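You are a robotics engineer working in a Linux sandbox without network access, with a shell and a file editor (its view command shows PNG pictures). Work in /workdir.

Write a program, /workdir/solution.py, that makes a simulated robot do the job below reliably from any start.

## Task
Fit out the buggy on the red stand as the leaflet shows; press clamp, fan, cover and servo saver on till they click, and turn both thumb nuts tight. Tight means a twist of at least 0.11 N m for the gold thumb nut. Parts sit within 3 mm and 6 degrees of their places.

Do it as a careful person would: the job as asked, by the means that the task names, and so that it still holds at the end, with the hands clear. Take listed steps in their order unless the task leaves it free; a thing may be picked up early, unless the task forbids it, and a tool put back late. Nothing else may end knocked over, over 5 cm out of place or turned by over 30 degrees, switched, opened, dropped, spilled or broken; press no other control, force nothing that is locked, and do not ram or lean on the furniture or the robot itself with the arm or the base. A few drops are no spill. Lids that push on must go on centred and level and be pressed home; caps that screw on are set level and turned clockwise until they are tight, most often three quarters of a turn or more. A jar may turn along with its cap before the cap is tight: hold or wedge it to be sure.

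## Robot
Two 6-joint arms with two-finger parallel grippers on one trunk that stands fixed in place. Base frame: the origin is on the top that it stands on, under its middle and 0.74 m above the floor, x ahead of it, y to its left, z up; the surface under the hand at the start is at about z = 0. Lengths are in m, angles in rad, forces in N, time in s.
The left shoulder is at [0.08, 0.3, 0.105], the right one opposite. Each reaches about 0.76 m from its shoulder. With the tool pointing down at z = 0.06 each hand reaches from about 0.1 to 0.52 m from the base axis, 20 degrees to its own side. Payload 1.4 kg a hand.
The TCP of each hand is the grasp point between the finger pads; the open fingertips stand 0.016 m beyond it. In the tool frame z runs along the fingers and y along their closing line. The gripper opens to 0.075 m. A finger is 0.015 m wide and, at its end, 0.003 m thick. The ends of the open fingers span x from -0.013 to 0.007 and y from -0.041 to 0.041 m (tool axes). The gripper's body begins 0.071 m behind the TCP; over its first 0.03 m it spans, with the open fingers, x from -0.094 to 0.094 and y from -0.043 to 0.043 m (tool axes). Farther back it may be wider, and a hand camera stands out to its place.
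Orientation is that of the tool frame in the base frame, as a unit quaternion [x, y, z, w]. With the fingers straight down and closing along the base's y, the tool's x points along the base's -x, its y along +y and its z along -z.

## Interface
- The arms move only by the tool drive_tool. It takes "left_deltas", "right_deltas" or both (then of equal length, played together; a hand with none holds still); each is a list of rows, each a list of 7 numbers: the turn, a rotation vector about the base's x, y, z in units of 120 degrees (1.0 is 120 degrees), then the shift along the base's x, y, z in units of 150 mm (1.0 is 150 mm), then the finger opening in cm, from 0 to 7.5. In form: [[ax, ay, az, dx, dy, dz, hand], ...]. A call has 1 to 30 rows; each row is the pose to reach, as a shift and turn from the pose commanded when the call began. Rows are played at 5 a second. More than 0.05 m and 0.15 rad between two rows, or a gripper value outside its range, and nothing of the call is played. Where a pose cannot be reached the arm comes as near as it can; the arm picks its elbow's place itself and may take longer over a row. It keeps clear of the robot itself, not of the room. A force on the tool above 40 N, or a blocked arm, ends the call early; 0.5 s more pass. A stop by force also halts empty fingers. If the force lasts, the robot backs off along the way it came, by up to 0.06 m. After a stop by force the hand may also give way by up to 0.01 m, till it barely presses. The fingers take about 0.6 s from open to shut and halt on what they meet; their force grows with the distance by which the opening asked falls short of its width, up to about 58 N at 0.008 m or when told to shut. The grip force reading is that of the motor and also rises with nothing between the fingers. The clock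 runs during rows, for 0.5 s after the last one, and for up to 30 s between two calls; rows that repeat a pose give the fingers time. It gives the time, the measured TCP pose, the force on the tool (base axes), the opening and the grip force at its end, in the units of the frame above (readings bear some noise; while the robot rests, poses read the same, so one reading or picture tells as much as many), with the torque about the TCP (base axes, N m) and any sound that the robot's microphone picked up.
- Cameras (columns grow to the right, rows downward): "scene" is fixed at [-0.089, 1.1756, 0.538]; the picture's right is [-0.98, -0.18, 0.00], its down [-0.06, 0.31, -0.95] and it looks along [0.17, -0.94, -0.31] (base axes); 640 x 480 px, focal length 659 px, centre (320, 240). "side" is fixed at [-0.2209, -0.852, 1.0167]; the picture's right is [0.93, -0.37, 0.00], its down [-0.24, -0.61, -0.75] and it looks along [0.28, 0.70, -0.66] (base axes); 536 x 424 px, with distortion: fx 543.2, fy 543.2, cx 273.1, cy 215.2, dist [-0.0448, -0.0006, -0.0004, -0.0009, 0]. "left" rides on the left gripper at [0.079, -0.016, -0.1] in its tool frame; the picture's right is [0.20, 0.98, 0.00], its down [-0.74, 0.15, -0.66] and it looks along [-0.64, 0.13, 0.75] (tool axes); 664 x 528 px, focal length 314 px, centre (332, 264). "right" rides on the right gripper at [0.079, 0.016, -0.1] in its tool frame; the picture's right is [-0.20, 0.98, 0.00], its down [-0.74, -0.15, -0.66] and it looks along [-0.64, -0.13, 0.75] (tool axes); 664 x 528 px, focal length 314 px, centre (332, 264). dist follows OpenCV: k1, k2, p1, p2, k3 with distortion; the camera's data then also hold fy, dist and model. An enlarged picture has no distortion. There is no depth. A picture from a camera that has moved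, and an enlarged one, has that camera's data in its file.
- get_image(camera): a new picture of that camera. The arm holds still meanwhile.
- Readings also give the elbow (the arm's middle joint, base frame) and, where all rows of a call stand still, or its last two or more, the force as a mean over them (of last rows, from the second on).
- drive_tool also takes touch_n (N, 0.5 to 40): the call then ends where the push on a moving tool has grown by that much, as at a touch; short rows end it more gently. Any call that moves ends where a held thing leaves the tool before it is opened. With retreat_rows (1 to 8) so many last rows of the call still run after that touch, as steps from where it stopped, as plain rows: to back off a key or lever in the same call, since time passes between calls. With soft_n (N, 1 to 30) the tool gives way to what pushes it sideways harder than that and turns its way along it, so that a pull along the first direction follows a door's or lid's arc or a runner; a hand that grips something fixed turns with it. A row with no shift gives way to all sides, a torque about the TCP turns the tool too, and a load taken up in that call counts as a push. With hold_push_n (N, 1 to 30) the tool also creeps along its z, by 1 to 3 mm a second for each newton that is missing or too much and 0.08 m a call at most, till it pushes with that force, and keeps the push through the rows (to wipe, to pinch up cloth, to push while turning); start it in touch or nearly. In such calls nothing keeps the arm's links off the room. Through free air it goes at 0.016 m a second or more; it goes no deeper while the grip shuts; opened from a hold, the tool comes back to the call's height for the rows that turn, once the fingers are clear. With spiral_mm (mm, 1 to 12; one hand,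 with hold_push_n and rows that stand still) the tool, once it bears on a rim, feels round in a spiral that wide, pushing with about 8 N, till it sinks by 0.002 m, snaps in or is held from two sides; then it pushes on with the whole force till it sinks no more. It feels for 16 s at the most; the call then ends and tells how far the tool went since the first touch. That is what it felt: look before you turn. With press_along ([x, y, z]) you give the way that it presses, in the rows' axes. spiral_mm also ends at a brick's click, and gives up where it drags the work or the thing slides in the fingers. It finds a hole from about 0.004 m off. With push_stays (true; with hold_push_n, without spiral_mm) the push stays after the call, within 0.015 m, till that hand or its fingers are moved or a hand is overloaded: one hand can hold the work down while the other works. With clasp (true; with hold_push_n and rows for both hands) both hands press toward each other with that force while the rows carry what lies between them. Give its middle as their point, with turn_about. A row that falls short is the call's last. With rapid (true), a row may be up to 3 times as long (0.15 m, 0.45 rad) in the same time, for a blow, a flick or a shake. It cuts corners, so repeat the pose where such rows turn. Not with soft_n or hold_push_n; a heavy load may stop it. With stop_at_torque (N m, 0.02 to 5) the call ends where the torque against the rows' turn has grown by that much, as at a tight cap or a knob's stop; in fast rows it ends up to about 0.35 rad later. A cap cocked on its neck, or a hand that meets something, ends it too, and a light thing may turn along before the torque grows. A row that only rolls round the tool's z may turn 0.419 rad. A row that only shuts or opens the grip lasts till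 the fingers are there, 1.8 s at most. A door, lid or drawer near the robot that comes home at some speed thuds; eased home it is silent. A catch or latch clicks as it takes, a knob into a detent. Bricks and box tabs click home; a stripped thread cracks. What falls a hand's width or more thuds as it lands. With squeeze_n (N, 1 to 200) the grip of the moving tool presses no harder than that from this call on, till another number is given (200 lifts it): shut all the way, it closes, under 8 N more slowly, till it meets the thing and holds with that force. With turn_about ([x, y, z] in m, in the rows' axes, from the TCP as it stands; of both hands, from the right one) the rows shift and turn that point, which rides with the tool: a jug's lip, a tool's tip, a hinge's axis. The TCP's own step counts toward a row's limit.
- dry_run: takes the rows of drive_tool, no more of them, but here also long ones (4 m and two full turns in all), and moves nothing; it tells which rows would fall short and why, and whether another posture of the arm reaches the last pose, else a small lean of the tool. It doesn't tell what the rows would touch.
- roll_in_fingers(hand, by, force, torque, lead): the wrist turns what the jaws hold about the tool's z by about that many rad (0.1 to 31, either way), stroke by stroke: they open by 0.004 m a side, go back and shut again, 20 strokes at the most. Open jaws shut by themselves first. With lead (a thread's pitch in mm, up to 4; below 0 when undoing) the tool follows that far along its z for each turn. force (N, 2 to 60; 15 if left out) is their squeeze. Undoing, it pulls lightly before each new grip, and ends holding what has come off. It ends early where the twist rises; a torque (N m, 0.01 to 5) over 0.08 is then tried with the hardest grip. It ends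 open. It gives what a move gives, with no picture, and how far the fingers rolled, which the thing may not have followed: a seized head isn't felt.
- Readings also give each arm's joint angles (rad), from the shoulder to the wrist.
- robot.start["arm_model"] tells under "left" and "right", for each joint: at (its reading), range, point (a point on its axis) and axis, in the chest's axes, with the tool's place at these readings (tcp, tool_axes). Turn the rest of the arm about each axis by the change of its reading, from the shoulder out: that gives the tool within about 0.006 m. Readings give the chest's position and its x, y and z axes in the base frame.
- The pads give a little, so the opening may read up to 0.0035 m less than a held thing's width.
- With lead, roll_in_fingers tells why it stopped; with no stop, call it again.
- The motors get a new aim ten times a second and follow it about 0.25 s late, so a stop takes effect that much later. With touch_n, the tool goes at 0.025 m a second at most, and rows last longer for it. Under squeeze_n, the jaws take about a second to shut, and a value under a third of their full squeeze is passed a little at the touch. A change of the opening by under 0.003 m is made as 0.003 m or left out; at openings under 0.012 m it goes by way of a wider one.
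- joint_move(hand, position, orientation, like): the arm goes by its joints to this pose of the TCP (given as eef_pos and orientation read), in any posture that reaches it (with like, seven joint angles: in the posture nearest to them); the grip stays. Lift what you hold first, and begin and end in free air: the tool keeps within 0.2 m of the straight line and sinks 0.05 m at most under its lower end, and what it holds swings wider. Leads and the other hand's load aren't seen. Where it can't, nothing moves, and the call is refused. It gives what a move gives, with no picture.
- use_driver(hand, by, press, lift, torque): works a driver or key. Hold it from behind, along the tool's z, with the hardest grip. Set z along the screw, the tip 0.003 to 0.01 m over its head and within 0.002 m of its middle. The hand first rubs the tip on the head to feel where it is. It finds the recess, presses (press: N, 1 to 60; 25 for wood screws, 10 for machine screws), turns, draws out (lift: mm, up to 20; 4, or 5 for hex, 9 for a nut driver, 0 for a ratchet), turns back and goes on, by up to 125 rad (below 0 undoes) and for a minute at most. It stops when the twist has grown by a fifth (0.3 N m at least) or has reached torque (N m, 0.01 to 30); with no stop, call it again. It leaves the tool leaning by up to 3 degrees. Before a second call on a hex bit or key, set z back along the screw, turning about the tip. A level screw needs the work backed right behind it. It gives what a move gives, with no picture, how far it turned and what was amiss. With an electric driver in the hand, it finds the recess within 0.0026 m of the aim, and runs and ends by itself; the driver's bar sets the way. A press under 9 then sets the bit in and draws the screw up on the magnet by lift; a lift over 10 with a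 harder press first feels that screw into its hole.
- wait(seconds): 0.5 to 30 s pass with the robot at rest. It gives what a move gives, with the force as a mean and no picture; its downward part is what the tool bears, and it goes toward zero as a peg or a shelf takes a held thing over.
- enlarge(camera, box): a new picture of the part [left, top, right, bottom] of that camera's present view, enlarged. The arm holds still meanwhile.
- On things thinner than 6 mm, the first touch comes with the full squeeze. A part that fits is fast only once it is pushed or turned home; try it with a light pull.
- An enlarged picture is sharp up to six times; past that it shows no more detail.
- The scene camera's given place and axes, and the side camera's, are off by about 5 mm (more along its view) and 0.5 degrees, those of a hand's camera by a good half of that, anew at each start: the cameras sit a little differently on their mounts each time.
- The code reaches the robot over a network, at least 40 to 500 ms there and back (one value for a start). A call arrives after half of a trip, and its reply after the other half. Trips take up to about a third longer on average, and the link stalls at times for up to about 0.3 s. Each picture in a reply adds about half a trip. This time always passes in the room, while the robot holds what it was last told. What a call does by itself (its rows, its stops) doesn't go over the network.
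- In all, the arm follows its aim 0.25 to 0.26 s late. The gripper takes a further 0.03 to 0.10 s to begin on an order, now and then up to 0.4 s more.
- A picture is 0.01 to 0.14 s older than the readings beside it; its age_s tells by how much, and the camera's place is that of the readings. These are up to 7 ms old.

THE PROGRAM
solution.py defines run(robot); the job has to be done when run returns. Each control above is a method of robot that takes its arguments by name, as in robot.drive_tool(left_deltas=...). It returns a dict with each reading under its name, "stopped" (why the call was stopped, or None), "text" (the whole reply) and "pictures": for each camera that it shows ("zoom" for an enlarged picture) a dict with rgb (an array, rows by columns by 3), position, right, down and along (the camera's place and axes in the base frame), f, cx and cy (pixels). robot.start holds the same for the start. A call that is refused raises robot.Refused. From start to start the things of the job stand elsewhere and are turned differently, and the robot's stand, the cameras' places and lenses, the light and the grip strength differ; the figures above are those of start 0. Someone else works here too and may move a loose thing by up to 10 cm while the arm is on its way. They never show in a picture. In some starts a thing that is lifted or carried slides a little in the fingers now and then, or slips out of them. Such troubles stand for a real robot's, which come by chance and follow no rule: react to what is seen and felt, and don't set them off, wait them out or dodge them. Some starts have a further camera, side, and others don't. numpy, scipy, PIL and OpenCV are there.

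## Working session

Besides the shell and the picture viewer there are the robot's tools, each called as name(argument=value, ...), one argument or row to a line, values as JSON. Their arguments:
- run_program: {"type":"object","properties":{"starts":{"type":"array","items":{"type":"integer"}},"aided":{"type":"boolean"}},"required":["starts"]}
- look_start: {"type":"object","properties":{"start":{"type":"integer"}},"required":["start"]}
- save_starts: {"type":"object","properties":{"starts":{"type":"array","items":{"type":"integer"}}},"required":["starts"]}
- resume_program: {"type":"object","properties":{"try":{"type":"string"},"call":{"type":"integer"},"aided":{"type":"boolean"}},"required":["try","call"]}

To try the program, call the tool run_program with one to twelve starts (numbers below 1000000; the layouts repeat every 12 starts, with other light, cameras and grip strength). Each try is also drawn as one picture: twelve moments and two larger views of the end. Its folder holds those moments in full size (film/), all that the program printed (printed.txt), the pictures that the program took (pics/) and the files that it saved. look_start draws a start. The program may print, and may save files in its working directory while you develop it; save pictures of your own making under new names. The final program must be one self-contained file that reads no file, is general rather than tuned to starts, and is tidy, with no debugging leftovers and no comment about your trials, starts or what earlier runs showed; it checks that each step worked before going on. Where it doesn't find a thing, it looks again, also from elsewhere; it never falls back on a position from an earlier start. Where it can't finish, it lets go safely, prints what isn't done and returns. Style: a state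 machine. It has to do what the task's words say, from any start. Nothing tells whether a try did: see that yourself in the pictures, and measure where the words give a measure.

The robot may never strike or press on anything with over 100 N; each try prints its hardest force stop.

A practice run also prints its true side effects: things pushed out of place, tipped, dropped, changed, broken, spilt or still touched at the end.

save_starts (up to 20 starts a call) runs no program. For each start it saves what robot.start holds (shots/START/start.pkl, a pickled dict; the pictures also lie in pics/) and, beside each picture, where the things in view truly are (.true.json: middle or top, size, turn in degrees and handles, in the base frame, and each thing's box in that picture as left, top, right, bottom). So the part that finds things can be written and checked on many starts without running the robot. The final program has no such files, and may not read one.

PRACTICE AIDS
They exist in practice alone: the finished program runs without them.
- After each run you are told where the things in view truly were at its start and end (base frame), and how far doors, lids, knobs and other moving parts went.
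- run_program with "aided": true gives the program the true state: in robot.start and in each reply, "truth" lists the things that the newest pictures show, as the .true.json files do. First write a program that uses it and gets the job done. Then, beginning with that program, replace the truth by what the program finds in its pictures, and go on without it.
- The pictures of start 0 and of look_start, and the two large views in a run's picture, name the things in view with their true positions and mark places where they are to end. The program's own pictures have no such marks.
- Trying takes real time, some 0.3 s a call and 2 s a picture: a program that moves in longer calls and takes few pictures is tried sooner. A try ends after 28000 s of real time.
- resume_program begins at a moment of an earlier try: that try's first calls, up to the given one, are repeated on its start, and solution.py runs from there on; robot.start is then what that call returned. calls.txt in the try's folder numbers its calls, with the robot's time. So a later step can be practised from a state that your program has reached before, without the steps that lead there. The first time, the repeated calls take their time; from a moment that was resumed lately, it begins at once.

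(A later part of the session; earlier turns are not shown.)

```bash
cd /workdir; cat src/s7_grasps.py
```

```text
from s6_arm import *  # DEV

# ----------------------------------------------------------------------------------------------------------------------
# What is known of the bench, and the choice of grasps
# ----------------------------------------------------------------------------------------------------------------------
TIP = np.array([0.0005, 0, FINGERTIP])
PARKED = {hand: np.array([0.9 * SIDE[hand], -0.3, 1.2, 1.3, 0, 0]) for hand in HANDS}


class Part:
    def __init__(self, kind, where):
        self.kind, self.where, self.seat = kind, where, None

    @property
    def thing(self):
        return self.kind.shape, self.where

    @property
    def middle(self):
        return apply(self.where, self.kind.shape.middle)


class Bench:
    """The arms and all things round them, in the buggy's frame."""

    def __init__(self, arms):
        self.arms, self.parts, self.table = arms, [], None
        self.random = np.random.default_rng(0)

    def fixtures(self):
        feet = [(ARM_FOOT, arm.base @ pose(p=arm_base(hand) * (1, 1, 0))) for hand, arm in self.arms.items()]
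        return [(BUGGY, np.eye(4)), (MAST, self.arms['left'].base), *feet]

    def things(self, without=None):
        return self.fixtures() + [self.table.clutter] + [part.thing for part in self.parts if part is not without]

    def screens(self, arm, q, camera, lens, things=()):
        """The pixels of a hand's picture that the robot, the buggy and some further things take up."""
        other = self.other(arm)
        spheres = np.vstack(arm_spheres(other.hand, other.frames(other.q), OPEN) + arm_spheres(arm.hand, arm.frames(q), 0)[:2])
        spheres[:, :3] = apply(inv(camera), spheres[:, :3])
        seen = [(shape, inv(camera) @ where) for shape, where in self.fixtures() + list(things)]
        return lens.cover(seen + [(hand_shape(round(arm.gap / MM)), inv(arm.mount))], spheres)

    def other(self, arm):
        return next(other for other in self.arms.values() if other is not arm)

    def space(self, arm, gap=0.0):
        other = self.other(arm)
        spheres = np.vstack(arm_spheres(other.hand, other.frames(other.q), OPEN))
        load = apply(arm.held, skin(arm.load.kind)) if arm.load else None
        return Space(arm, self.things(arm.load), spheres, max(gap, arm.gap), load)

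    def park(self, arm):
        if joint_span(arm.q - PARKED[arm.hand]) > 0.04:
            self.move(arm, PARKED[arm.hand])

    def travel(self, arm, q, gap=None):
        """Moves an arm to a posture, once the other one is out of the way."""
        self.park(self.other(arm))
        self.move(arm, q, gap)

    def move(self, arm, q, gap=None):
        way = self.space(arm, gap or 0.0).route(arm.q, q)
        if way is None:
            raise Trouble(f'the {arm.hand} arm has no free way')
        arm.sag = np.zeros(6)
        arm.follow([posture for corner in way[1:-1] for posture in (corner, corner)] + [q], gap)
        if joint_span(arm.q - q) > 0.012:
            note('off after travel', (arm.q - q) * 1000)  # DEV
            arm.relax()
            arm.follow([q])

    def planned_space(self, arm, without):
        """The room that an arm will have once the other one is parked."""
        other = self.other(arm)
        spheres = np.vstack(arm_spheres(other.hand, other.frames(PARKED[other.hand]), OPEN))
        return Space(arm, self.things(without), spheres, OPEN)


@functools.cache
def skin(kind):
    """Points all over a part."""
    points = np.vstack([kind.shape.surface(6 * MM)[0], kind.shape.corners])
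    return points[np.unique(np.rint(points / (4 * MM)), axis=0, return_index=True)[1]]


@functools.cache
def grasps(kind):
    """All ways to hold a kind of part, its symmetry aside: the tool's poses in its frame, the widths, the costs, and the
    further costs of seating it that way."""
    most = 138 if len(kind.rests) > 1 else 48
    tilts = np.arange(-most, most + 1, 6) * DEG
    found = []
    for number, (heading, width, places) in enumerate(kind.grips + kind.pinches):
        firm = number < len(kind.grips)
        for (rank, place), spin in itertools.product(enumerate(places), (0, np.pi) if kind.turns == 1 else (0,)):
            r = rot(2, np.pi / 2 - heading + spin) @ DOWN @ rot(1, tilts)
            cost = 0.25 * (rank > 0) + min((norm(place[:2]) / 0.02) ** 2, 1 + norm(place[:2]) / 0.03) + (not firm)
            found += [(tool, width, cost, 0 if firm else np.inf) for tool in pose(r, place - r @ TIP)]
    if kind is MOTOR:
        rolls = [pose(p=0.018 * Z) @ pose(rot(0, angle * DEG)) @ pose(p=-0.018 * Z) for angle in (-32, -16, 16, 32)]
        found += [(roll @ tool, width, cost + 0.5, 0) for roll in rolls for tool, width, cost, _ in found[::2]]
    return tuple(map(np.array, zip(*found)))


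def shortage(room, enough):
    """A cost that begins where the room is less than enough and grows as it runs out."""
    return np.where(room > 0, 6 * np.maximum(1 - room / enough, 0) ** 2, np.inf)


def lean_costs(tools):
    lean = np.arccos(np.clip(-tools[..., 2, 2], -1, 1))
    return np.where(lean < 75 * DEG, (lean / 0.5) ** 2, np.inf)


def table_costs(hand, tools):
    """The cost of the hand's lean and of its nearness to the table."""
    palm = palm_spheres(hand)
    heights = [tools[..., 2, :3] @ points.T + tools[..., 2, 3:] for points in (palm[:, :3], finger_cloud(0.03)[::2])]
    return (lean_costs(tools) + shortage((heights[0] - palm[:, 3]).min(-1) - 0.002, 0.012)
            + shortage(heights[1].min(-1) - 0.0003, 0.002))


def hold_costs(space, tools, widths, seated=False):
    """How hard it is to have the hand in these poses, and by how much each finger can then open."""
    shape = tools.shape[:-2]
    tools, widths = tools.reshape(-1, 4, 4), np.broadcast_to(widths, shape).ravel()
    q, margin = space.arm.solve(tools)
    costs = shortage(margin - 0.02, 0.12) + lean_costs(tools) * (3 if seated else 1)
    plays, enough = np.zeros(len(tools)), 0.002 if seated else 0.005
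    for width in np.unique(widths):
        use = np.nonzero(np.isfinite(costs) & (widths == width))[0]
        if len(use):
            space.gap = min(OPEN, width + 0.012)
            costs[use] += shortage(space.body(q[use]) - 0.002, 0.012)
            costs[use] += shortage(apply(tools[use], finger_cloud(width))[..., 2].min(-1) - 0.0003, 0.002)
            use = use[np.isfinite(costs[use])]
        if len(use):
            shut, narrow, wide = [space.fingers(tools[use], width + 2 * play) for play in (0, 0.003, 0.007)]
            options = [shortage(np.minimum(shut, narrow) - 0.0005, enough) + 0.7,
                       shortage(np.min([shut, narrow, wide], 0) - 0.0005, enough)]
            costs[use] += np.min(options, 0)
            plays[use] = np.where(options[0] < options[1], 0.003, 0.007)
    return costs.reshape(shape), plays.reshape(shape)


def along(offsets, spacing=0.004):
    """Points on the way from the origin through some others."""
    ends = [np.zeros(3), *offsets]
    return np.vstack([np.linspace(a, b, int(norm(b - a) / spacing) + 2)[1:] for a, b in zip(ends, ends[1:])])


def ways_out(tool, loaded):
    """Ways on which the hand may leave a pose, as offsets from it, the plainest first."""
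    back = -tool[:3, 2]
    level = unit(np.cross(tool[:3, 1], Z))
    level = level if level @ back >= 0 else -level
    for height in (0.045, 0.03, 0.07):
        yield [Z * height]
        if back[2] < 0.99:
            yield [back * height]
    for length in (0.02, 0.04, 0.06, 0.09, 0.13):
        for angle in (0, 25, -25, 50, -50, 75, -75, 110, -110, 180) if loaded else (0, 180):
            slide = rot(2, angle * DEG) @ level * length + Z * 0.003
            yield [Z * 0.003, slide, slide + Z * 0.035]


def way_out(space, tool, gap, load=None, part=None):
    """The best way between a pose and free air, and its cost. The open fingers have to pass the part."""
    space.gap, space.load = gap, None if load is None else np.c_[load, np.zeros(len(load))]
    best = np.inf, None
    for rank, offsets in enumerate(ways_out(tool, load is not None)):
        if 0.04 * rank >= best[0]:
            break
        tools = pose(tool[:3, :3], tool[:3, 3] + along(offsets))
        q, margin = space.arm.solve(tools)
        if margin.min() < 0.02:
            continue
        cost = 0.04 * rank + shortage(space.all(q[-1:])[0] - 0.006, 0.012)
        rooms = (lambda: space.fingers(tools[1:]).min(),
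                 lambda: space.body(q).min() / 2,
                 lambda: distance_to(space.things, apply(tools[1:], load), 0.02).min() + 0.001 if part is None
                 else space.fingers(tools, things=[part]).min() + 0.003)
        for room in rooms:
            if cost < best[0]:
                cost += shortage(room(), 0.005)
        if cost < best[0]:
            best = cost, offsets
    space.load = None
    return best


class Hold:
    """A grasp of a part at one place, with the opening of the fingers and the ways of the open and the loaded hand."""

    def __init__(self, space, kind, index, where, seated=False):
        self.arm, self.index, self.where = space.arm, index, where
        self.grasp, self.width, cost, _ = [values[index] for values in grasps(kind)]
        self.tool = shifted(where @ self.grasp, Z * (kind.drop + 0.0015) * seated)
        room_cost, play = hold_costs(space, self.tool, self.width, seated)
        self.gap, self.cost = min(OPEN, self.width + 2 * play), (cost + room_cost) * (1.5 if seated else 1)
        if np.isfinite(self.cost):
            cost, self.open_way = way_out(space, self.tool, self.gap, part=(kind.shape, where))
            self.cost += cost
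        if np.isfinite(self.cost):
            lift = Z * (kind.entry + 0.003) * seated
            cost, way = way_out(space, shifted(self.tool, lift), self.width, apply(inv(self.grasp), skin(kind)))
            self.cost, self.loaded_way = self.cost + cost, way and [lift + offset for offset in way]


def rough_costs(space, kind, places, seated=False):
    """The cost of each grasp (columns) at each place (rows), the ways in and out aside."""
    tools, widths, costs, seating_costs = grasps(kind)
    room_costs = hold_costs(space, shifted(places[:, None] @ tools, Z * (kind.drop + 0.0015) * seated), widths, seated)[0]
    return (room_costs + costs + seating_costs) * 1.5 if seated else room_costs + costs


def cheapest(rough, exact, tries=8):
    """Works out the choices with the least rough costs till none can be better; `exact` gives a cost and a result."""
    best = np.inf, None
    for count, index in enumerate(np.argsort(rough)[:4 * tries]):
        if rough[index] >= best[0] - 0.3 or count >= tries and best[1] is not None:
            break
        best = min(best, exact(index), key=lambda choice: choice[0])
    return best


class Options:
    """An arm's grasps of a part at one place, rated roughly; they are worked out in full on demand."""

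    def __init__(self, space, kind, where, seated=False):
        self.space, self.kind, self.seated, self.holds = space, kind, seated, {}
        self.places = where @ kind.alike
        self.table = rough_costs(space, kind, self.places, seated)
        self.costs = self.table.min(0)

    def work_out(self, index, row):
        return Hold(self.space, self.kind, index, self.places[row], self.seated)

    def hold(self, index):
        """The cost of a grasp, and the grasp."""
        def exact(row):
            hold = self.work_out(index, row)
            return hold.cost, hold

        if index not in self.holds:
            self.holds[index] = cheapest(self.table[:, index], exact, 1)
        return self.holds[index]


NUT_GAP = 0.03


def turning_arc(space, seat):
    """The longest free run of tool poses clockwise round a stud. The hand leans so that the wrist is over the stud."""
    r, space.gap = DOWN @ rot(1, -14 * DEG), NUT_GAP
    tools = seat @ flat(0, 0, 0.0055, -np.arange(96) * 7.5 * DEG) @ pose(r, -r @ TIP)
    q, margin = space.arm.solve(tools)
    free = (margin > 0.05) & (space.body(q) > 0.005) & (space.fingers(tools) > 0.002)
    runs = ndimage.label(free)[0]
    return tools[free & (runs == np.bincount(runs, free).argmax())]


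# ----------------------------------------------------------------------------------------------------------------------
# Moves: straight to the goal, or by way of a free place on the table for another grasp or the other arm
# ----------------------------------------------------------------------------------------------------------------------
STAGING_COST, WORST_HOLD = 2.0, 6.0


def openness_costs(bench, points, without):
    """How hard it is to get at things that lie at these points of the table."""
    room = distance_to(bench.things(without), points[:, None] * (1, 1, 0) + Z * [[0.012], [0.045], [0.09]]).min(1)
    room = np.minimum(room, np.minimum(points[:, :2] - TABLE[0], TABLE[1] - points[:, :2]).min(1))
    reach = np.array([norm((points - apply(arm.base, arm_base(hand)))[:, :2]) for hand, arm in bench.arms.items()])
    far = (np.maximum(np.maximum(0.22 - reach, reach - 0.44), 0) / 0.05) ** 2
    return shortage(room - 0.012, 0.06) + far.min(0)


def free_places(bench, part):
    """Poses on the open table in which a part may be put down, and their costs."""
    x, y = np.meshgrid(np.arange(-0.27, 0.22, 0.025), np.arange(-0.33, 0.3, 0.025))
    points = np.c_[x.ravel(), y.ravel(), 0 * x.ravel()]
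    costs = openness_costs(bench, points, part) + norm(points - part.middle)
    chosen = []
    for k in np.argsort(costs)[:np.count_nonzero(costs < 3)]:
        if all(norm(points[k] - points[j]) > 0.04 for j in chosen):
            chosen.append(k)
    yaws = np.arange(18) * 20 * DEG
    places = flat(points[chosen, :1], points[chosen, 1:2], 0, yaws)[:, :, None] @ part.kind.rests
    costs = np.broadcast_to(costs[chosen, None, None], places.shape[:3]).ravel()
    places = places.reshape(-1, 4, 4)
    room = distance_to(bench.things(part), apply(places, skin(part.kind)[::9])).min(-1)
    return places, costs + shortage(room - 0.01, 0.02)


def reach_costs(arm, tools):
    """A quick guess at how awkward tool poses are."""
    local = inv(arm.base) @ tools
    margin = inverse(arm.hand, local)[1]
    near = norm((local[..., :3, 3] - arm_base(arm.hand))[..., :2]) - 0.12
    return shortage(margin - 0.03, 0.15) + shortage(near, 0.1) + table_costs(arm.hand, tools)


def resting(kind, where):
    """The pose on the table that lies nearest to a given one."""
    rest = kind.rests[np.argmax(kind.rests[:, 2, :3] @ where[2, :3])]
    turned = flat(0, 0, 0, yaw_of(where @ inv(rest))) @ rest
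    return shifted(turned, (apply(where, kind.shape.middle) - apply(turned, kind.shape.middle)) * (1, 1, 0))


def release_poses(kind, places, grasp):
    """A part that is turned over is let go on an edge, where it rights itself, so that the hand need not lean so far."""
    if len(kind.rests) == 1:
        return places
    tools = places @ grasp
    lean = np.arctan2(-tools[..., 2, 0], -tools[..., 2, 2])
    tipped = tools @ pose(rot(1, np.sign(lean) * np.clip(np.abs(lean) - 25 * DEG, 0, 18 * DEG))) @ inv(grasp)
    return shifted(tipped, -Z * apply(tipped, kind.shape.corners)[..., 2].min(-1, keepdims=True))


def best_holds(options, count=4):
    """Some of the cheapest grasps that also serve on the open table, for each way that the part can lie there."""
    tools, found = grasps(options.kind)[0], {}
    for rest in options.kind.rests:
        costs = options.costs + table_costs(options.space.arm.hand, release_poses(options.kind, rest, tools) @ tools)
        usable = (index for index in np.argsort(costs)[:4 * count] if np.isfinite(costs[index]) and options.hold(index)[1])
        found.update({index: options.hold(index)[1] for index in itertools.islice(usable, count)})
    return list(found.values())


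def turnovers(kind):
    """The slanting grasps with which a part can be turned over, rated with the moves that are then still to come."""
    if len(kind.rests) == 1:
        return []
    return [types.SimpleNamespace(grasp=tool, width=width, cost=10) for tool, width, cost, _ in zip(*grasps(kind))
            if cost < 0.1 and abs(tool[1, 1]) > 0.9 and np.cos(52 * DEG) < -tool[2, 2] < np.cos(38 * DEG)]


def staged_move(bench, part, picks, goals):
    """The best move to a free place, rated with the move that can follow it."""
    kind = part.kind
    firsts = [(pick.space, hold) for pick in picks for hold in best_holds(pick)]
    lasts = [(goal.space, hold) for goal in goals for hold in best_holds(goal) + turnovers(kind)]
    if not firsts or not lasts:
        return np.inf, None
    places, place_costs = free_places(bench, part)
    releases = [release_poses(kind, places, hold.grasp)[:, None] for _, hold in firsts]
    variants = [places[:, None] @ kind.alike[::max(1, kind.turns // 4)]] * len(lasts)
    visits = list(zip(firsts + lasts, releases + variants))

    def rated(costs, among):
        drops, lifts = costs[:len(firsts)], costs[len(firsts):]
        return drops, place_costs[among] + lifts.min(0) + STAGING_COST

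    drops, after = rated(np.array([hold.cost + reach_costs(space.arm, poses @ hold.grasp).min(1)
                                   for (space, hold), poses in visits]), slice(None))
    rough = drops.min(0) + after
    short = np.argsort(rough)[:min(150, np.isfinite(rough).sum())]
    drops, after = rated(np.array([hold.cost + hold_costs(space, poses[short] @ hold.grasp, hold.width)[0].min(1)
                                   for (space, hold), poses in visits]), short)

    def exact(k):
        row = drops[:, k].argmin()
        space, first = firsts[row]
        drop = Hold(space, kind, first.index, releases[row][short[k], 0])
        return first.cost + drop.cost + after[k], (first, drop)

    return cheapest(drops.min(0) + after, exact, 4)


def direct_move(pick, goal):
    def exact(index):
        (pick_cost, first), (goal_cost, last) = pick.hold(index), goal.hold(index)
        return pick_cost + goal_cost, (first, last)

    return cheapest(pick.costs + goal.costs, exact)


def next_move(bench, part, picks, goals):
    """The holds for taking a part up and for putting it down, and whether that is at a goal; None if there are none."""
    cost, move = min([direct_move(*pair) for pair in zip(picks, goals)], key=lambda choice: choice[0])
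    if cost > min(p.costs.min() for p in picks) + min(g.costs.min() for g in goals) + STAGING_COST:
        staged_cost, staged = staged_move(bench, part, picks, goals)
        if staged_cost < cost:
            return *staged, False
    return move and (*move, True)


# ----------------------------------------------------------------------------------------------------------------------
# Raking: a part that the fingers cannot get at is pushed into the open with the edge or the end of the strap
# ----------------------------------------------------------------------------------------------------------------------
RAKE_HEIGHT = 0.003


def strokes(bench, part, strap):
    """Poses of the strap at the start of a push, its shifts, and the costs."""
    obstacles = [thing for thing in bench.things(part) if thing[0] is not STRAP.shape]
    points, rake = apply(part.where, skin(part.kind)), skin(STRAP)[::3]
    low, middle, found = points[points[:, 2] < points[:, 2].min() + 0.012], part.middle * (1, 1, 0), []
    ways = [(yaw, at, cost) for yaw, side in ((0, 1), (np.pi, -1)) for end in (1,)
            for at, cost in (((0.01 * side, 0.049), 0), ((0.01 * side, 0.064), 0.4), ((0.01 * side, 0.077), 1.5))]
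    ways.append((-np.pi / 2, (0, 0.089), 1.0))
    for heading in np.arange(24) * 15 * DEG:
        way = rot(2, heading) @ X
        behind = middle + way * (((low - middle) @ way).min() - 0.006)
        rolls = 4 * (way @ part.where[:3, 1]) ** 2 if part.kind is MOTOR else 0
        for length in (0.035, 0.06, 0.09):
            moved = way * (length - 0.006)
            path = points[::3] + np.linspace(0, 1, 6)[1:, None, None] * moved
            cost = rolls + 1.5 * openness_costs(bench, (middle + moved)[None], part)[0] + 3 * length
            if cost > 12 or distance_to(obstacles, path, 0.02).min() < 0.0005:
                continue
            for yaw, at, way_cost in ways:
                start = flat(*behind[:2], RAKE_HEIGHT, heading + yaw) @ flat(-at[0], -at[1])
                swept = apply(start, rake) + np.linspace(0, length, 6)[:, None, None] * way
                overlap = 1 if part.kind is NUT else part.kind.shape.radius / 0.025
                found.append((start, way * length,
                              cost + way_cost * overlap + shortage(distance_to(obstacles, swept, 0.02).min() - 0.002, 0.008)))
    return sorted((stroke for stroke in found if np.isfinite(stroke[2])), key=lambda stroke: stroke[2])


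class Sweep:
    """A grasp of the strap for one stroke, with the loaded hand's ways to its start and from its end."""

    def __init__(self, space, index, where, shift, cost, pushed):
        self.arm, self.index, self.where, self.shift = space.arm, index, where, shift
        self.grasp, self.width = grasps(STRAP)[0][index], grasps(STRAP)[1][index]
        self.tool, load, things = where @ self.grasp, apply(inv(self.grasp), skin(STRAP)), space.things
        self.back = shift - unit(shift) * 0.01
        space.things = things + [pushed.thing]
        in_cost, self.loaded_way = way_out(space, self.tool, self.width, load)
        space.things = things + [(pushed.kind.shape, shifted(pushed.where, shift - unit(shift) * 0.006))]
        out_cost, self.way_back = way_out(space, shifted(self.tool, self.back), self.width, load)
        space.things = things
        self.cost = cost + in_cost + out_cost


class Sweeps(Options):
    """An arm's grasps of the strap for pushing a part."""

    def __init__(self, space, pushed, choices):
        space.things = [thing for thing in space.things if thing[1] is not pushed.where]
        self.space, self.kind, self.pushed, self.holds = space, STRAP, pushed, {}
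        self.choices = [(start @ variant, shift, cost) for start, shift, cost in choices for variant in STRAP.alike]
        starts, shifts, costs = map(np.array, zip(*self.choices))
        tools, widths, grasp_costs, _ = grasps(STRAP)
        self.table = costs[:, None] + 0.3 * grasp_costs + np.where(np.arange(len(tools)) % 17 % 2, np.inf, 0)
        worst = np.zeros_like(self.table)
        for share in (0, 1, 0.5, 0.25, 0.75):
            row, column = np.nonzero(np.isfinite(self.table + worst))
            if len(row):
                poses = shifted(starts[row], share * shifts[row]) @ tools[column]
                worst[row, column] = np.maximum(worst[row, column], hold_costs(space, poses, widths[column])[0])
        self.table += worst
        self.costs = self.table.min(0)

    def work_out(self, index, row):
        return Sweep(self.space, index, *self.choices[row][:2], self.table[row, index], self.pushed)
```

```bash
cd /workdir; cat src/s9_handling.py src/s10_finder.py src/s11_job.py
```

```text
from s8_sighting import *  # DEV
from devtruth import versus, nut_truth  # DEV

# ----------------------------------------------------------------------------------------------------------------------
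# Handwork
# ----------------------------------------------------------------------------------------------------------------------
NUT_TWIST = 0.13     # N m; the stop goes by what the twist has beyond the joints' friction
NUT_SQUEEZE = 40     # N; with this grip the fingers slip on the knurl before the thread can strip


class Lost(Trouble):
    """A part is not where it was believed to be."""


class Hand:
    """What an arm does with parts."""

    def __init__(self, bench, arm):
        self.bench, self.arm = bench, arm

    @property
    def where(self):
        """The pose of the part in the hand."""
        return self.arm.tool() @ self.arm.held

    def go(self, tool, gap=None):
        self.bench.travel(self.arm, self.arm.solve(tool)[0], gap)

    def carry(self, poses, step=0.012, force=None, point=None):
        """Leads the part through some poses; at the last one it bears with a force on a point given in its own frame."""
        point = apply(poses[-1], np.zeros(3) if point is None else point)
        self.arm.glide([where @ inv(self.arm.held) for where in poses], step, None, force, point)

    def hover(self, where, tolerance=0.0006):
        self.carry([where])
        self.arm.settle(where @ inv(self.arm.held), tolerance)

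    # Taking and leaving

    def take(self, part, hold):
        arm, kind = self.arm, part.kind
        self.go(shifted(hold.tool, hold.open_way[-1]), hold.gap)
        part.where = hold.where
        sight = arm.look([zoom_on(arm, corners_round(kind, part.where))])
        fit = fit_part(self.bench, sight, part, [0.006, 0.006, 0.001, 0.006, 0.006, 0.1], 0.05)
        if fit.score < 0.3:
            raise Lost(f'the {kind.name} is not where it was')
        part.where = sight.camera @ fit.where
        versus(part, part.where)  # DEV
        tool = part.where @ hold.grasp
        near = shifted(tool, unit(hold.open_way[0]) * min(0.01, norm(hold.open_way[0])))
        arm.glide([shifted(tool, offset) for offset in hold.open_way[::-1]] + [near])
        arm.settle(near, 0.001, 2)
        arm.glide([tool], 0.003)
        arm.settle(tool, 0.001, 2)
        miss = (inv(tool) @ arm.tool())[:3, 3]
        arm.set_grip(0)
        note('grip', miss * 1000, arm.gap * 1000, hold.width * 1000, arm.reading('gripper_force'), arm.reading('force'))  # DEV
        if abs(arm.gap + 0.0007 - hold.width) > 0.003:
            self.leave(hold.gap, hold.open_way)
            raise Lost(f'the fingers did not close on the {kind.name} as they should')
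        arm.load, arm.held = part, shifted(inv(hold.grasp), -miss * (1, 0, 1))
        tool = arm.tool()
        arm.glide([shifted(tool, offset) for offset in hold.loaded_way], 0.008)
        note('lifted', arm.gap * 1000, arm.reading('force'), (arm.tool() - tool)[:3, 3] * 1000 - hold.loaded_way[-1] * 1000)  # DEV

    def check_load(self, sight=None):
        arm = self.arm
        fit = fit_load(self.bench, sight or arm.look([zoom_on(arm, corners_round(arm.load.kind, self.where))]))
        if fit.score > 0.4:
            arm.held = arm.mount @ fit.where

    def leave(self, gap, way):
        """Opens the fingers and draws the hand back."""
        arm = self.arm
        arm.load = None
        arm.glide([arm.tool()])
        arm.set_grip(gap)
        tool = arm.tool()
        arm.glide([shifted(tool, offset) for offset in way], 0.008)

    def land(self, where, beyond=0.004):
        """Lowers the part to a pose and some way beyond; tells how far above that pose it comes to rest."""
        self.hover(shifted(where, Z * 0.003))
        self.carry([shifted(where, -Z * beyond)], 0.0015)
        return (self.where - where)[2, 3]

    def put_down(self, hold):
        arm, part = self.arm, self.arm.load
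        self.go(shifted(hold.tool, hold.loaded_way[-1]))
        self.check_load()
        self.carry([shifted(hold.where, offset) for offset in hold.loaded_way[::-1]])
        height = self.land(hold.where)
        part.where = resting(part.kind, self.where)
        note('put down', height * 1000, arm.reading('force'))  # DEV
        self.leave(hold.gap, hold.open_way)

    # Seating

    def sight_seat(self, seat):
        """Looks at the part in the hand and at its seat; gives the seat as the arm has it."""
        arm, kind = self.arm, self.arm.load.kind
        sight = arm.look([None, zoom_on(arm, np.vstack([corners_round(kind, where) for where in (seat, self.where)]))])
        self.check_load(sight)
        world = fit_buggy(self.bench, sight)
        if world is None:
            raise Trouble('the buggy is not where it was')
        arm.load.where = sight.tool @ arm.held
        versus(arm.load, arm.load.where)  # DEV
        for base in self.bench.parts:
            if base.kind.name == kind.base:
                fit = fit_part(self.bench, sight, base, [0.0005, 0.0005, 0.0003, 0.005, 0.005, 0.015])
                base.where = sight.camera @ fit.where if fit.score > 0.5 else base.where
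                versus(base, base.where)  # DEV
                seat = base.where @ inv(base.seat) @ seat
        return world @ seat

    def approach(self, hold):
        """Brings the part over its seat; gives the seat as the arm has it."""
        kind = self.arm.load.kind
        self.go(shifted(hold.tool, hold.loaded_way[-1]))
        self.check_load()
        self.carry([shifted(hold.where, offset) for offset in hold.loaded_way[:0:-1] + [Z * (kind.entry + 0.007)]])
        seat = self.sight_seat(hold.where)
        self.hover(shifted(seat, Z * (kind.entry + 0.004)), 0.001)
        return seat

    def seat(self, hold):
        """Puts the part in its place and makes it fast; the fingers stay on it."""
        kind = self.arm.load.kind
        way_in = {MOTOR: self.lay_in, CLAMP: self.clip_on, SAVER: self.slip_on, STRAP: self.strap_on, NUT: self.slip_on}
        seat = self.approach(hold)
        for _ in range(3):
            clicks = self.arm.link.clicks
            if way_in.get(kind, self.slide_in)(seat) and (kind.button is None or self.press(clicks)) or not self.comes_off():
                return
            self.carry([shifted(self.where, Z * 0.003), shifted(seat, Z * (kind.entry + 0.007))], 0.004)
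            seat = self.sight_seat(hold.where)
        raise Trouble(f'the {kind.name} does not go into its place')

    def lay_in(self, seat):
        height = self.land(shifted(seat, Z * MOTOR.rim), MOTOR.rim - MOTOR.drop + 0.001) + MOTOR.rim
        note('laid', *self.off(seat))  # DEV
        return height < MOTOR.drop + 0.003

    def clip_on(self, seat):
        height = self.land(shifted(seat, Z * CLAMP.rim), 0.006)
        note('laid', *self.off(seat))  # DEV
        return height < 0.003

    def slip_on(self, seat):
        """Taps the part on its studs, each time where its holes are the most likely to meet them, till it sinks."""
        kind = self.arm.load.kind
        guesses = np.random.default_rng(0).normal(size=(400, 3)) * (0.0013, 0.0013, 0.004 * (kind is STRAP))
        chances, bias = np.ones(len(guesses)), np.zeros(3)

        def nearness(a, b):
            return np.exp(-(norm((a - b) * (1, 1, 0.08 * (kind is STRAP))) / 0.0011) ** 2)

        for _ in range(14):
            aim = guesses[(nearness(guesses[:, None], guesses) @ chances).argmax()] - bias
            rim = seat @ flat(*aim[:2], kind.rim, aim[2])
            above = shifted(rim, Z * 0.003)
            self.carry([shifted(self.where, Z * max(0, (above - self.where)[2, 3])), above, rim], 0.0015)
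            here = inv(seat) @ self.where
            self.carry([seat @ flat(*here[:2, 3], kind.rim - 0.001, yaw_of(here))] * 2, 0.002, -Z * 3.5)
            here = inv(seat) @ self.where
            tried = np.r_[here[:2, 3], yaw_of(here)]
            note('hop', (aim + bias) * 1000, *self.off(seat))  # DEV
            if here[2, 3] < kind.rim - 0.001:
                self.carry([seat @ flat(*tried[:2], max(kind.rim - 0.005, 0), tried[2])] * 2, 0.002, -Z * 4)
                note('sunk', *self.off(seat))  # DEV
                if (self.where - seat)[2, 3] < max(kind.rim - 0.0032, 0.0015):
                    return True
            chances *= 1 - 0.75 * nearness(guesses, tried)
            bias += 0.35 * (tried - aim - bias)
        return False

    def strap_on(self, seat):
        if not self.slip_on(seat):
            return False
        here = inv(seat) @ self.where
        self.carry([seat @ flat(*here[:2, 3], 0, yaw_of(here))], 0.0015, -Z * 4)
        note('down', *self.off(seat))  # DEV
        return (self.where - seat)[2, 3] < 0.003

    def off(self, seat):  # DEV
        return np.r_[(self.where - seat)[:3, 3] * 1000, turn_of((self.where @ inv(seat))[:3, :3]) / DEG], self.arm.reading('force')  # DEV

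    def slide_in(self, seat):
        """Sets the part on the rim of its tray, dips one corner into it, slides that home and brings the rest down."""
        kind, over = self.arm.load.kind, self.arm.load.kind.corner[0] < 0
        way = np.r_[np.sign(inv(seat)[:2, :3] @ self.arm.tool()[:3, 0] + 0.01 * np.array([1, -1])), 0]
        low = np.r_[kind.corner, 0] * way
        onward = seat[:3, :3] @ way
        start = shifted(seat, Z * kind.rim - onward * 0.0024)
        rim = self.land(start)
        note('rim', *self.off(seat))  # DEV
        angles = np.clip(0.003 / (2 * np.abs(kind.corner)), 2.5 * DEG, 6 * DEG) * np.sign(low[:2])
        dip = pose(turn([-angles[1], angles[0], 0]))
        self.carry([shifted(start, Z * rim) @ dip], 0.003, -Z * 3, low)
        note('dip', *self.off(seat))  # DEV
        home = shifted(seat, onward * 0.0007 + Z * rim)
        self.carry([shifted(home, Z * kind.rim) @ dip], 0.001, onward * 1.8 - Z * 2, low)
        note('slid', *self.off(seat))  # DEV
        self.carry([shifted(home, Z * (kind.rim - 0.002)), home], 0.002, onward * 1.8 - Z * 4)
        note('level', *self.off(seat))  # DEV
        self.carry([shifted(seat, Z * rim)], 0.001, -Z * 4)
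        note('down', *self.off(seat))  # DEV
        return kind.button is not None or (self.where - seat)[2, 3] - rim < 0.4 * kind.rim

    def press(self, clicks):
        """Pushes the part straight down, harder and harder; tells whether it has clicked."""
        where, button, link = self.where, self.arm.load.kind.button, self.arm.link
        for force in range(9, 50, 6):
            if link.clicks > clicks or self.arm.reading('force')[2] > 31:
                break
            self.carry([where] * 2, 0.001, -Z * force, button * (1, 1, 0))
            note('press', force, *self.off(where))  # DEV
        self.carry([where] * 2, 0.001)
        return link.clicks > clicks

    def comes_off(self):
        """Tries the part with a pull that is too light to lift the buggy."""
        where = self.where
        self.carry([shifted(where, Z * 0.005)], 0.002)
        note('pull', *self.off(where))  # DEV
        if (self.where - where)[2, 3] > 0.002:
            return True
        self.carry([where], 0.002)
        return False

    # Tightening

    def tighten(self, arc):
        """Turns a nut stroke by stroke, till the twist has ended two strokes on end."""
        arm, stops = self.arm, 0
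        self.go(shifted(arc[0], Z * 0.035), NUT_GAP)
        world = fit_buggy(self.bench, arm.look([None, FAR_HALF]))
        arc = arc if world is None else world @ arc
        arm.glide([arc[0]], 0.008)
        for stroke in range(450 // len(arc)):
            arm.settle(arc[0], 0.001, 2)
            starting = stroke * len(arc) < 50
            arm.set_grip(0, 12 if starting else NUT_SQUEEZE)
            if abs(arm.gap - 0.019) > 0.003:
                raise Lost('the thumb nut is not on its stud')
            stops = stops + 1 if self.meets_twist(arc, 2 * starting) else 0
            reached = apart(arc, arm.tool())[1].argmin()
            note('stroke', stroke, stops, reached, arm.reading('wrist_torque'), nut_truth(arc))  # DEV
            arm.set_grip(NUT_GAP)
            if stops == 2:
                break
            arm.follow(arm.solve(arc[reached::-1])[0])
        arm.glide([shifted(arm.tool(), Z * 0.04)], 0.008)
        return stops == 2

    def meets_twist(self, arc, push):
        way = self.arm.solve(arc[1:])[0]
        try:
            self.arm.follow(way, push=self.arm.bearing(way[len(way) // 2], -Z * push), stop_at_torque=NUT_TWIST)
        except Stopped as stop:
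            if 'torque' not in str(stop):
                raise
            return True
        return False
from s9_handling import *  # DEV

# ----------------------------------------------------------------------------------------------------------------------
# The table: how high unknown things may stand on it, and where it has been seen
# ----------------------------------------------------------------------------------------------------------------------
CELL = 0.008
SMALL_LENS = Lens(LENS[2] / 3, LENS[:2] / 3, np.int32(LENS[:2] / 1.5))


class Table:
    def __init__(self, base):
        """Till the table is seen, all ahead of the arms' feet counts as piled up, and more so towards the back."""
        grid = np.stack(np.meshgrid(np.arange(-0.16, 0.8, CELL), np.arange(-0.85, 0.9, CELL), 0, indexing='ij'), -1)[:, :, 0]
        ahead = grid[..., 0]
        self.base, self.corner, self.cells = base, grid[0, 0], apply(base, grid)
        self.heights = np.where(ahead > 0.14, np.clip(0.12 + 2.2 * (ahead - 0.47), 0.12, 0.5), 0)
        reach = np.min([norm((grid - arm_base(hand))[..., :2]) for hand in HANDS], 0)
        self.zone = (ahead > -0.03) & (ahead < 0.66) & (reach < 0.62) & (norm(self.cells) < 0.46)
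        self.zone &= BUGGY.distance(self.cells.reshape(-1, 3)).reshape(ahead.shape) > 0.005
        self.looks = np.zeros(ahead.shape)
        self.clutter = Relief(self.corner, CELL, self.heights), base

    def count_look(self, camera, lens, screened):
        self.looks += clearness(camera, lens, screened, self.cells + Z * 0.006)


def clearness(camera, lens, screened, points):
    """How well points show in a picture, from 0 to 1."""
    seen = apply(inv(camera), points)
    return (1 - lens.pick(screened, seen, 1)) * np.clip(2.4 - 4 * norm(seen), 0, 1)


def best_view(bench, arm, points, worth, distances, elevations):
    """The posture from which the most of some points show, and their worth."""
    targets = bench.random.choice(points, 200, p=worth / worth.sum())
    best = 0, None
    for q in free_views(bench, arm, targets, distances, elevations, 0.035, 60):
        camera = arm.tool(q) @ arm.mount
        gain = worth @ clearness(camera, SMALL_LENS, bench.screens(arm, q, camera, SMALL_LENS), points)
        best = max(best, (gain / (1 + joint_span(q - arm.q)), q), key=lambda choice: choice[0])
    return best
from s10_finder import *  # DEV

# ----------------------------------------------------------------------------------------------------------------------
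# The job, as a state machine: each state is a method that returns the next one
# ----------------------------------------------------------------------------------------------------------------------
STEPS = [(kind, seat) for kind in KIT for seat in kind.seats]
MOST_SETBACKS = 8


class Job:
    def __init__(self, link):
        self.bench = Bench({hand: Arm(link, hand) for hand in HANDS})
        self.step, self.setbacks = 0, 0
        self.part, self.hand, self.holds = None, None, None

    def run(self, state=None):
        state = state or self.locate
        while state:
            try:
                state = self.entering(state)  # DEV
                state = state and state()
            except Trouble as trouble:
                note('TROUBLE', trouble)  # DEV
                self.setbacks += 1
                state = self.recover if self.setbacks <= MOST_SETBACKS else self.give_up

    def entering(self, state):  # DEV
        return state  # DEV

    def options(self, where, seated=False):
        return [Options(self.bench.planned_space(arm, self.part), self.part.kind, where, seated)
                for arm in self.bench.arms.values()]

    def choose(self):
        if self.step == len(STEPS):
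            return self.finish
        kind, seat = STEPS[self.step]
        loose = [part for part in self.bench.parts if part.kind is kind and part.seat is None]
        if not loose:
            return self.search
        self.part = loose[0]
        move = next_move(self.bench, self.part, self.options(self.part.where), self.options(seat, True))
        if move is None:
            raise Trouble(f'there is no way to take the {kind.name}')
        *self.holds, self.direct = move
        first, last = self.holds  # DEV
        note('MOVE', kind.name, first.arm.hand, first.cost, np.arccos(min(1, -first.tool[2, 2])) / DEG, '>', last.cost, np.arccos(min(1, -last.tool[2, 2])) / DEG, self.direct or last.where[:2, 3] * 1000, 'tip', apply(first.grasp, TIP) * 1000, 'w', first.width * 1000)  # DEV
        self.hand = Hand(self.bench, self.holds[0].arm)
        return self.take

    def take(self):
        self.hand.take(self.part, self.holds[0])
        return self.seat if self.direct else self.stage

    def stage(self):
        self.hand.put_down(self.holds[1])
        return self.choose

    def seat(self):
        self.hand.seat(self.holds[1])
        return self.release

    def release(self):
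        hold = self.holds[1]
        self.part.where = hold.where
        self.hand.leave(hold.gap, hold.open_way)
        return self.tighten if self.part.kind is NUT else self.check

    def tighten(self):
        arcs = {arm: turning_arc(self.bench.planned_space(arm, self.part), self.part.where) for arm in self.bench.arms.values()}
        arm = max(arcs, key=lambda arm: len(arcs[arm]) + 8 * (arm is self.hand.arm))
        self.hand = Hand(self.bench, arm)
        if len(arcs[arm]) < 5 or not self.hand.tighten(arcs[arm]):
            raise Trouble('the thumb nut does not get tight')
        return self.check

    def check(self):
        arm, part = self.hand.arm, self.part
        sight = arm.look([None, zoom_on(arm, corners_round(part.kind, part.where, 0.02))])
        fit_buggy(self.bench, sight)
        fit = fit_part(self.bench, sight, part, [0.002] * 3 + [0.03] * 3)
        part.seat, part.where = part.where, sight.camera @ fit.where
        versus(part, part.where)  # DEV
        self.step, self.setbacks = self.step + 1, 0
        return self.choose

    def recover(self):
        arm = self.hand.arm
        if arm.load and arm.gap > self.holds[0].width - 0.004:
            self.hand.carry([shifted(self.hand.where, Z * 0.03)])
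            return self.seat if self.direct else self.stage
        arm.load = None
        arm.glide([shifted(arm.tool(), Z * 0.02)])
        self.bench.parts.remove(self.part)
        return self.search

    def give_up(self):
        return None

    def finish(self):
        return None
```

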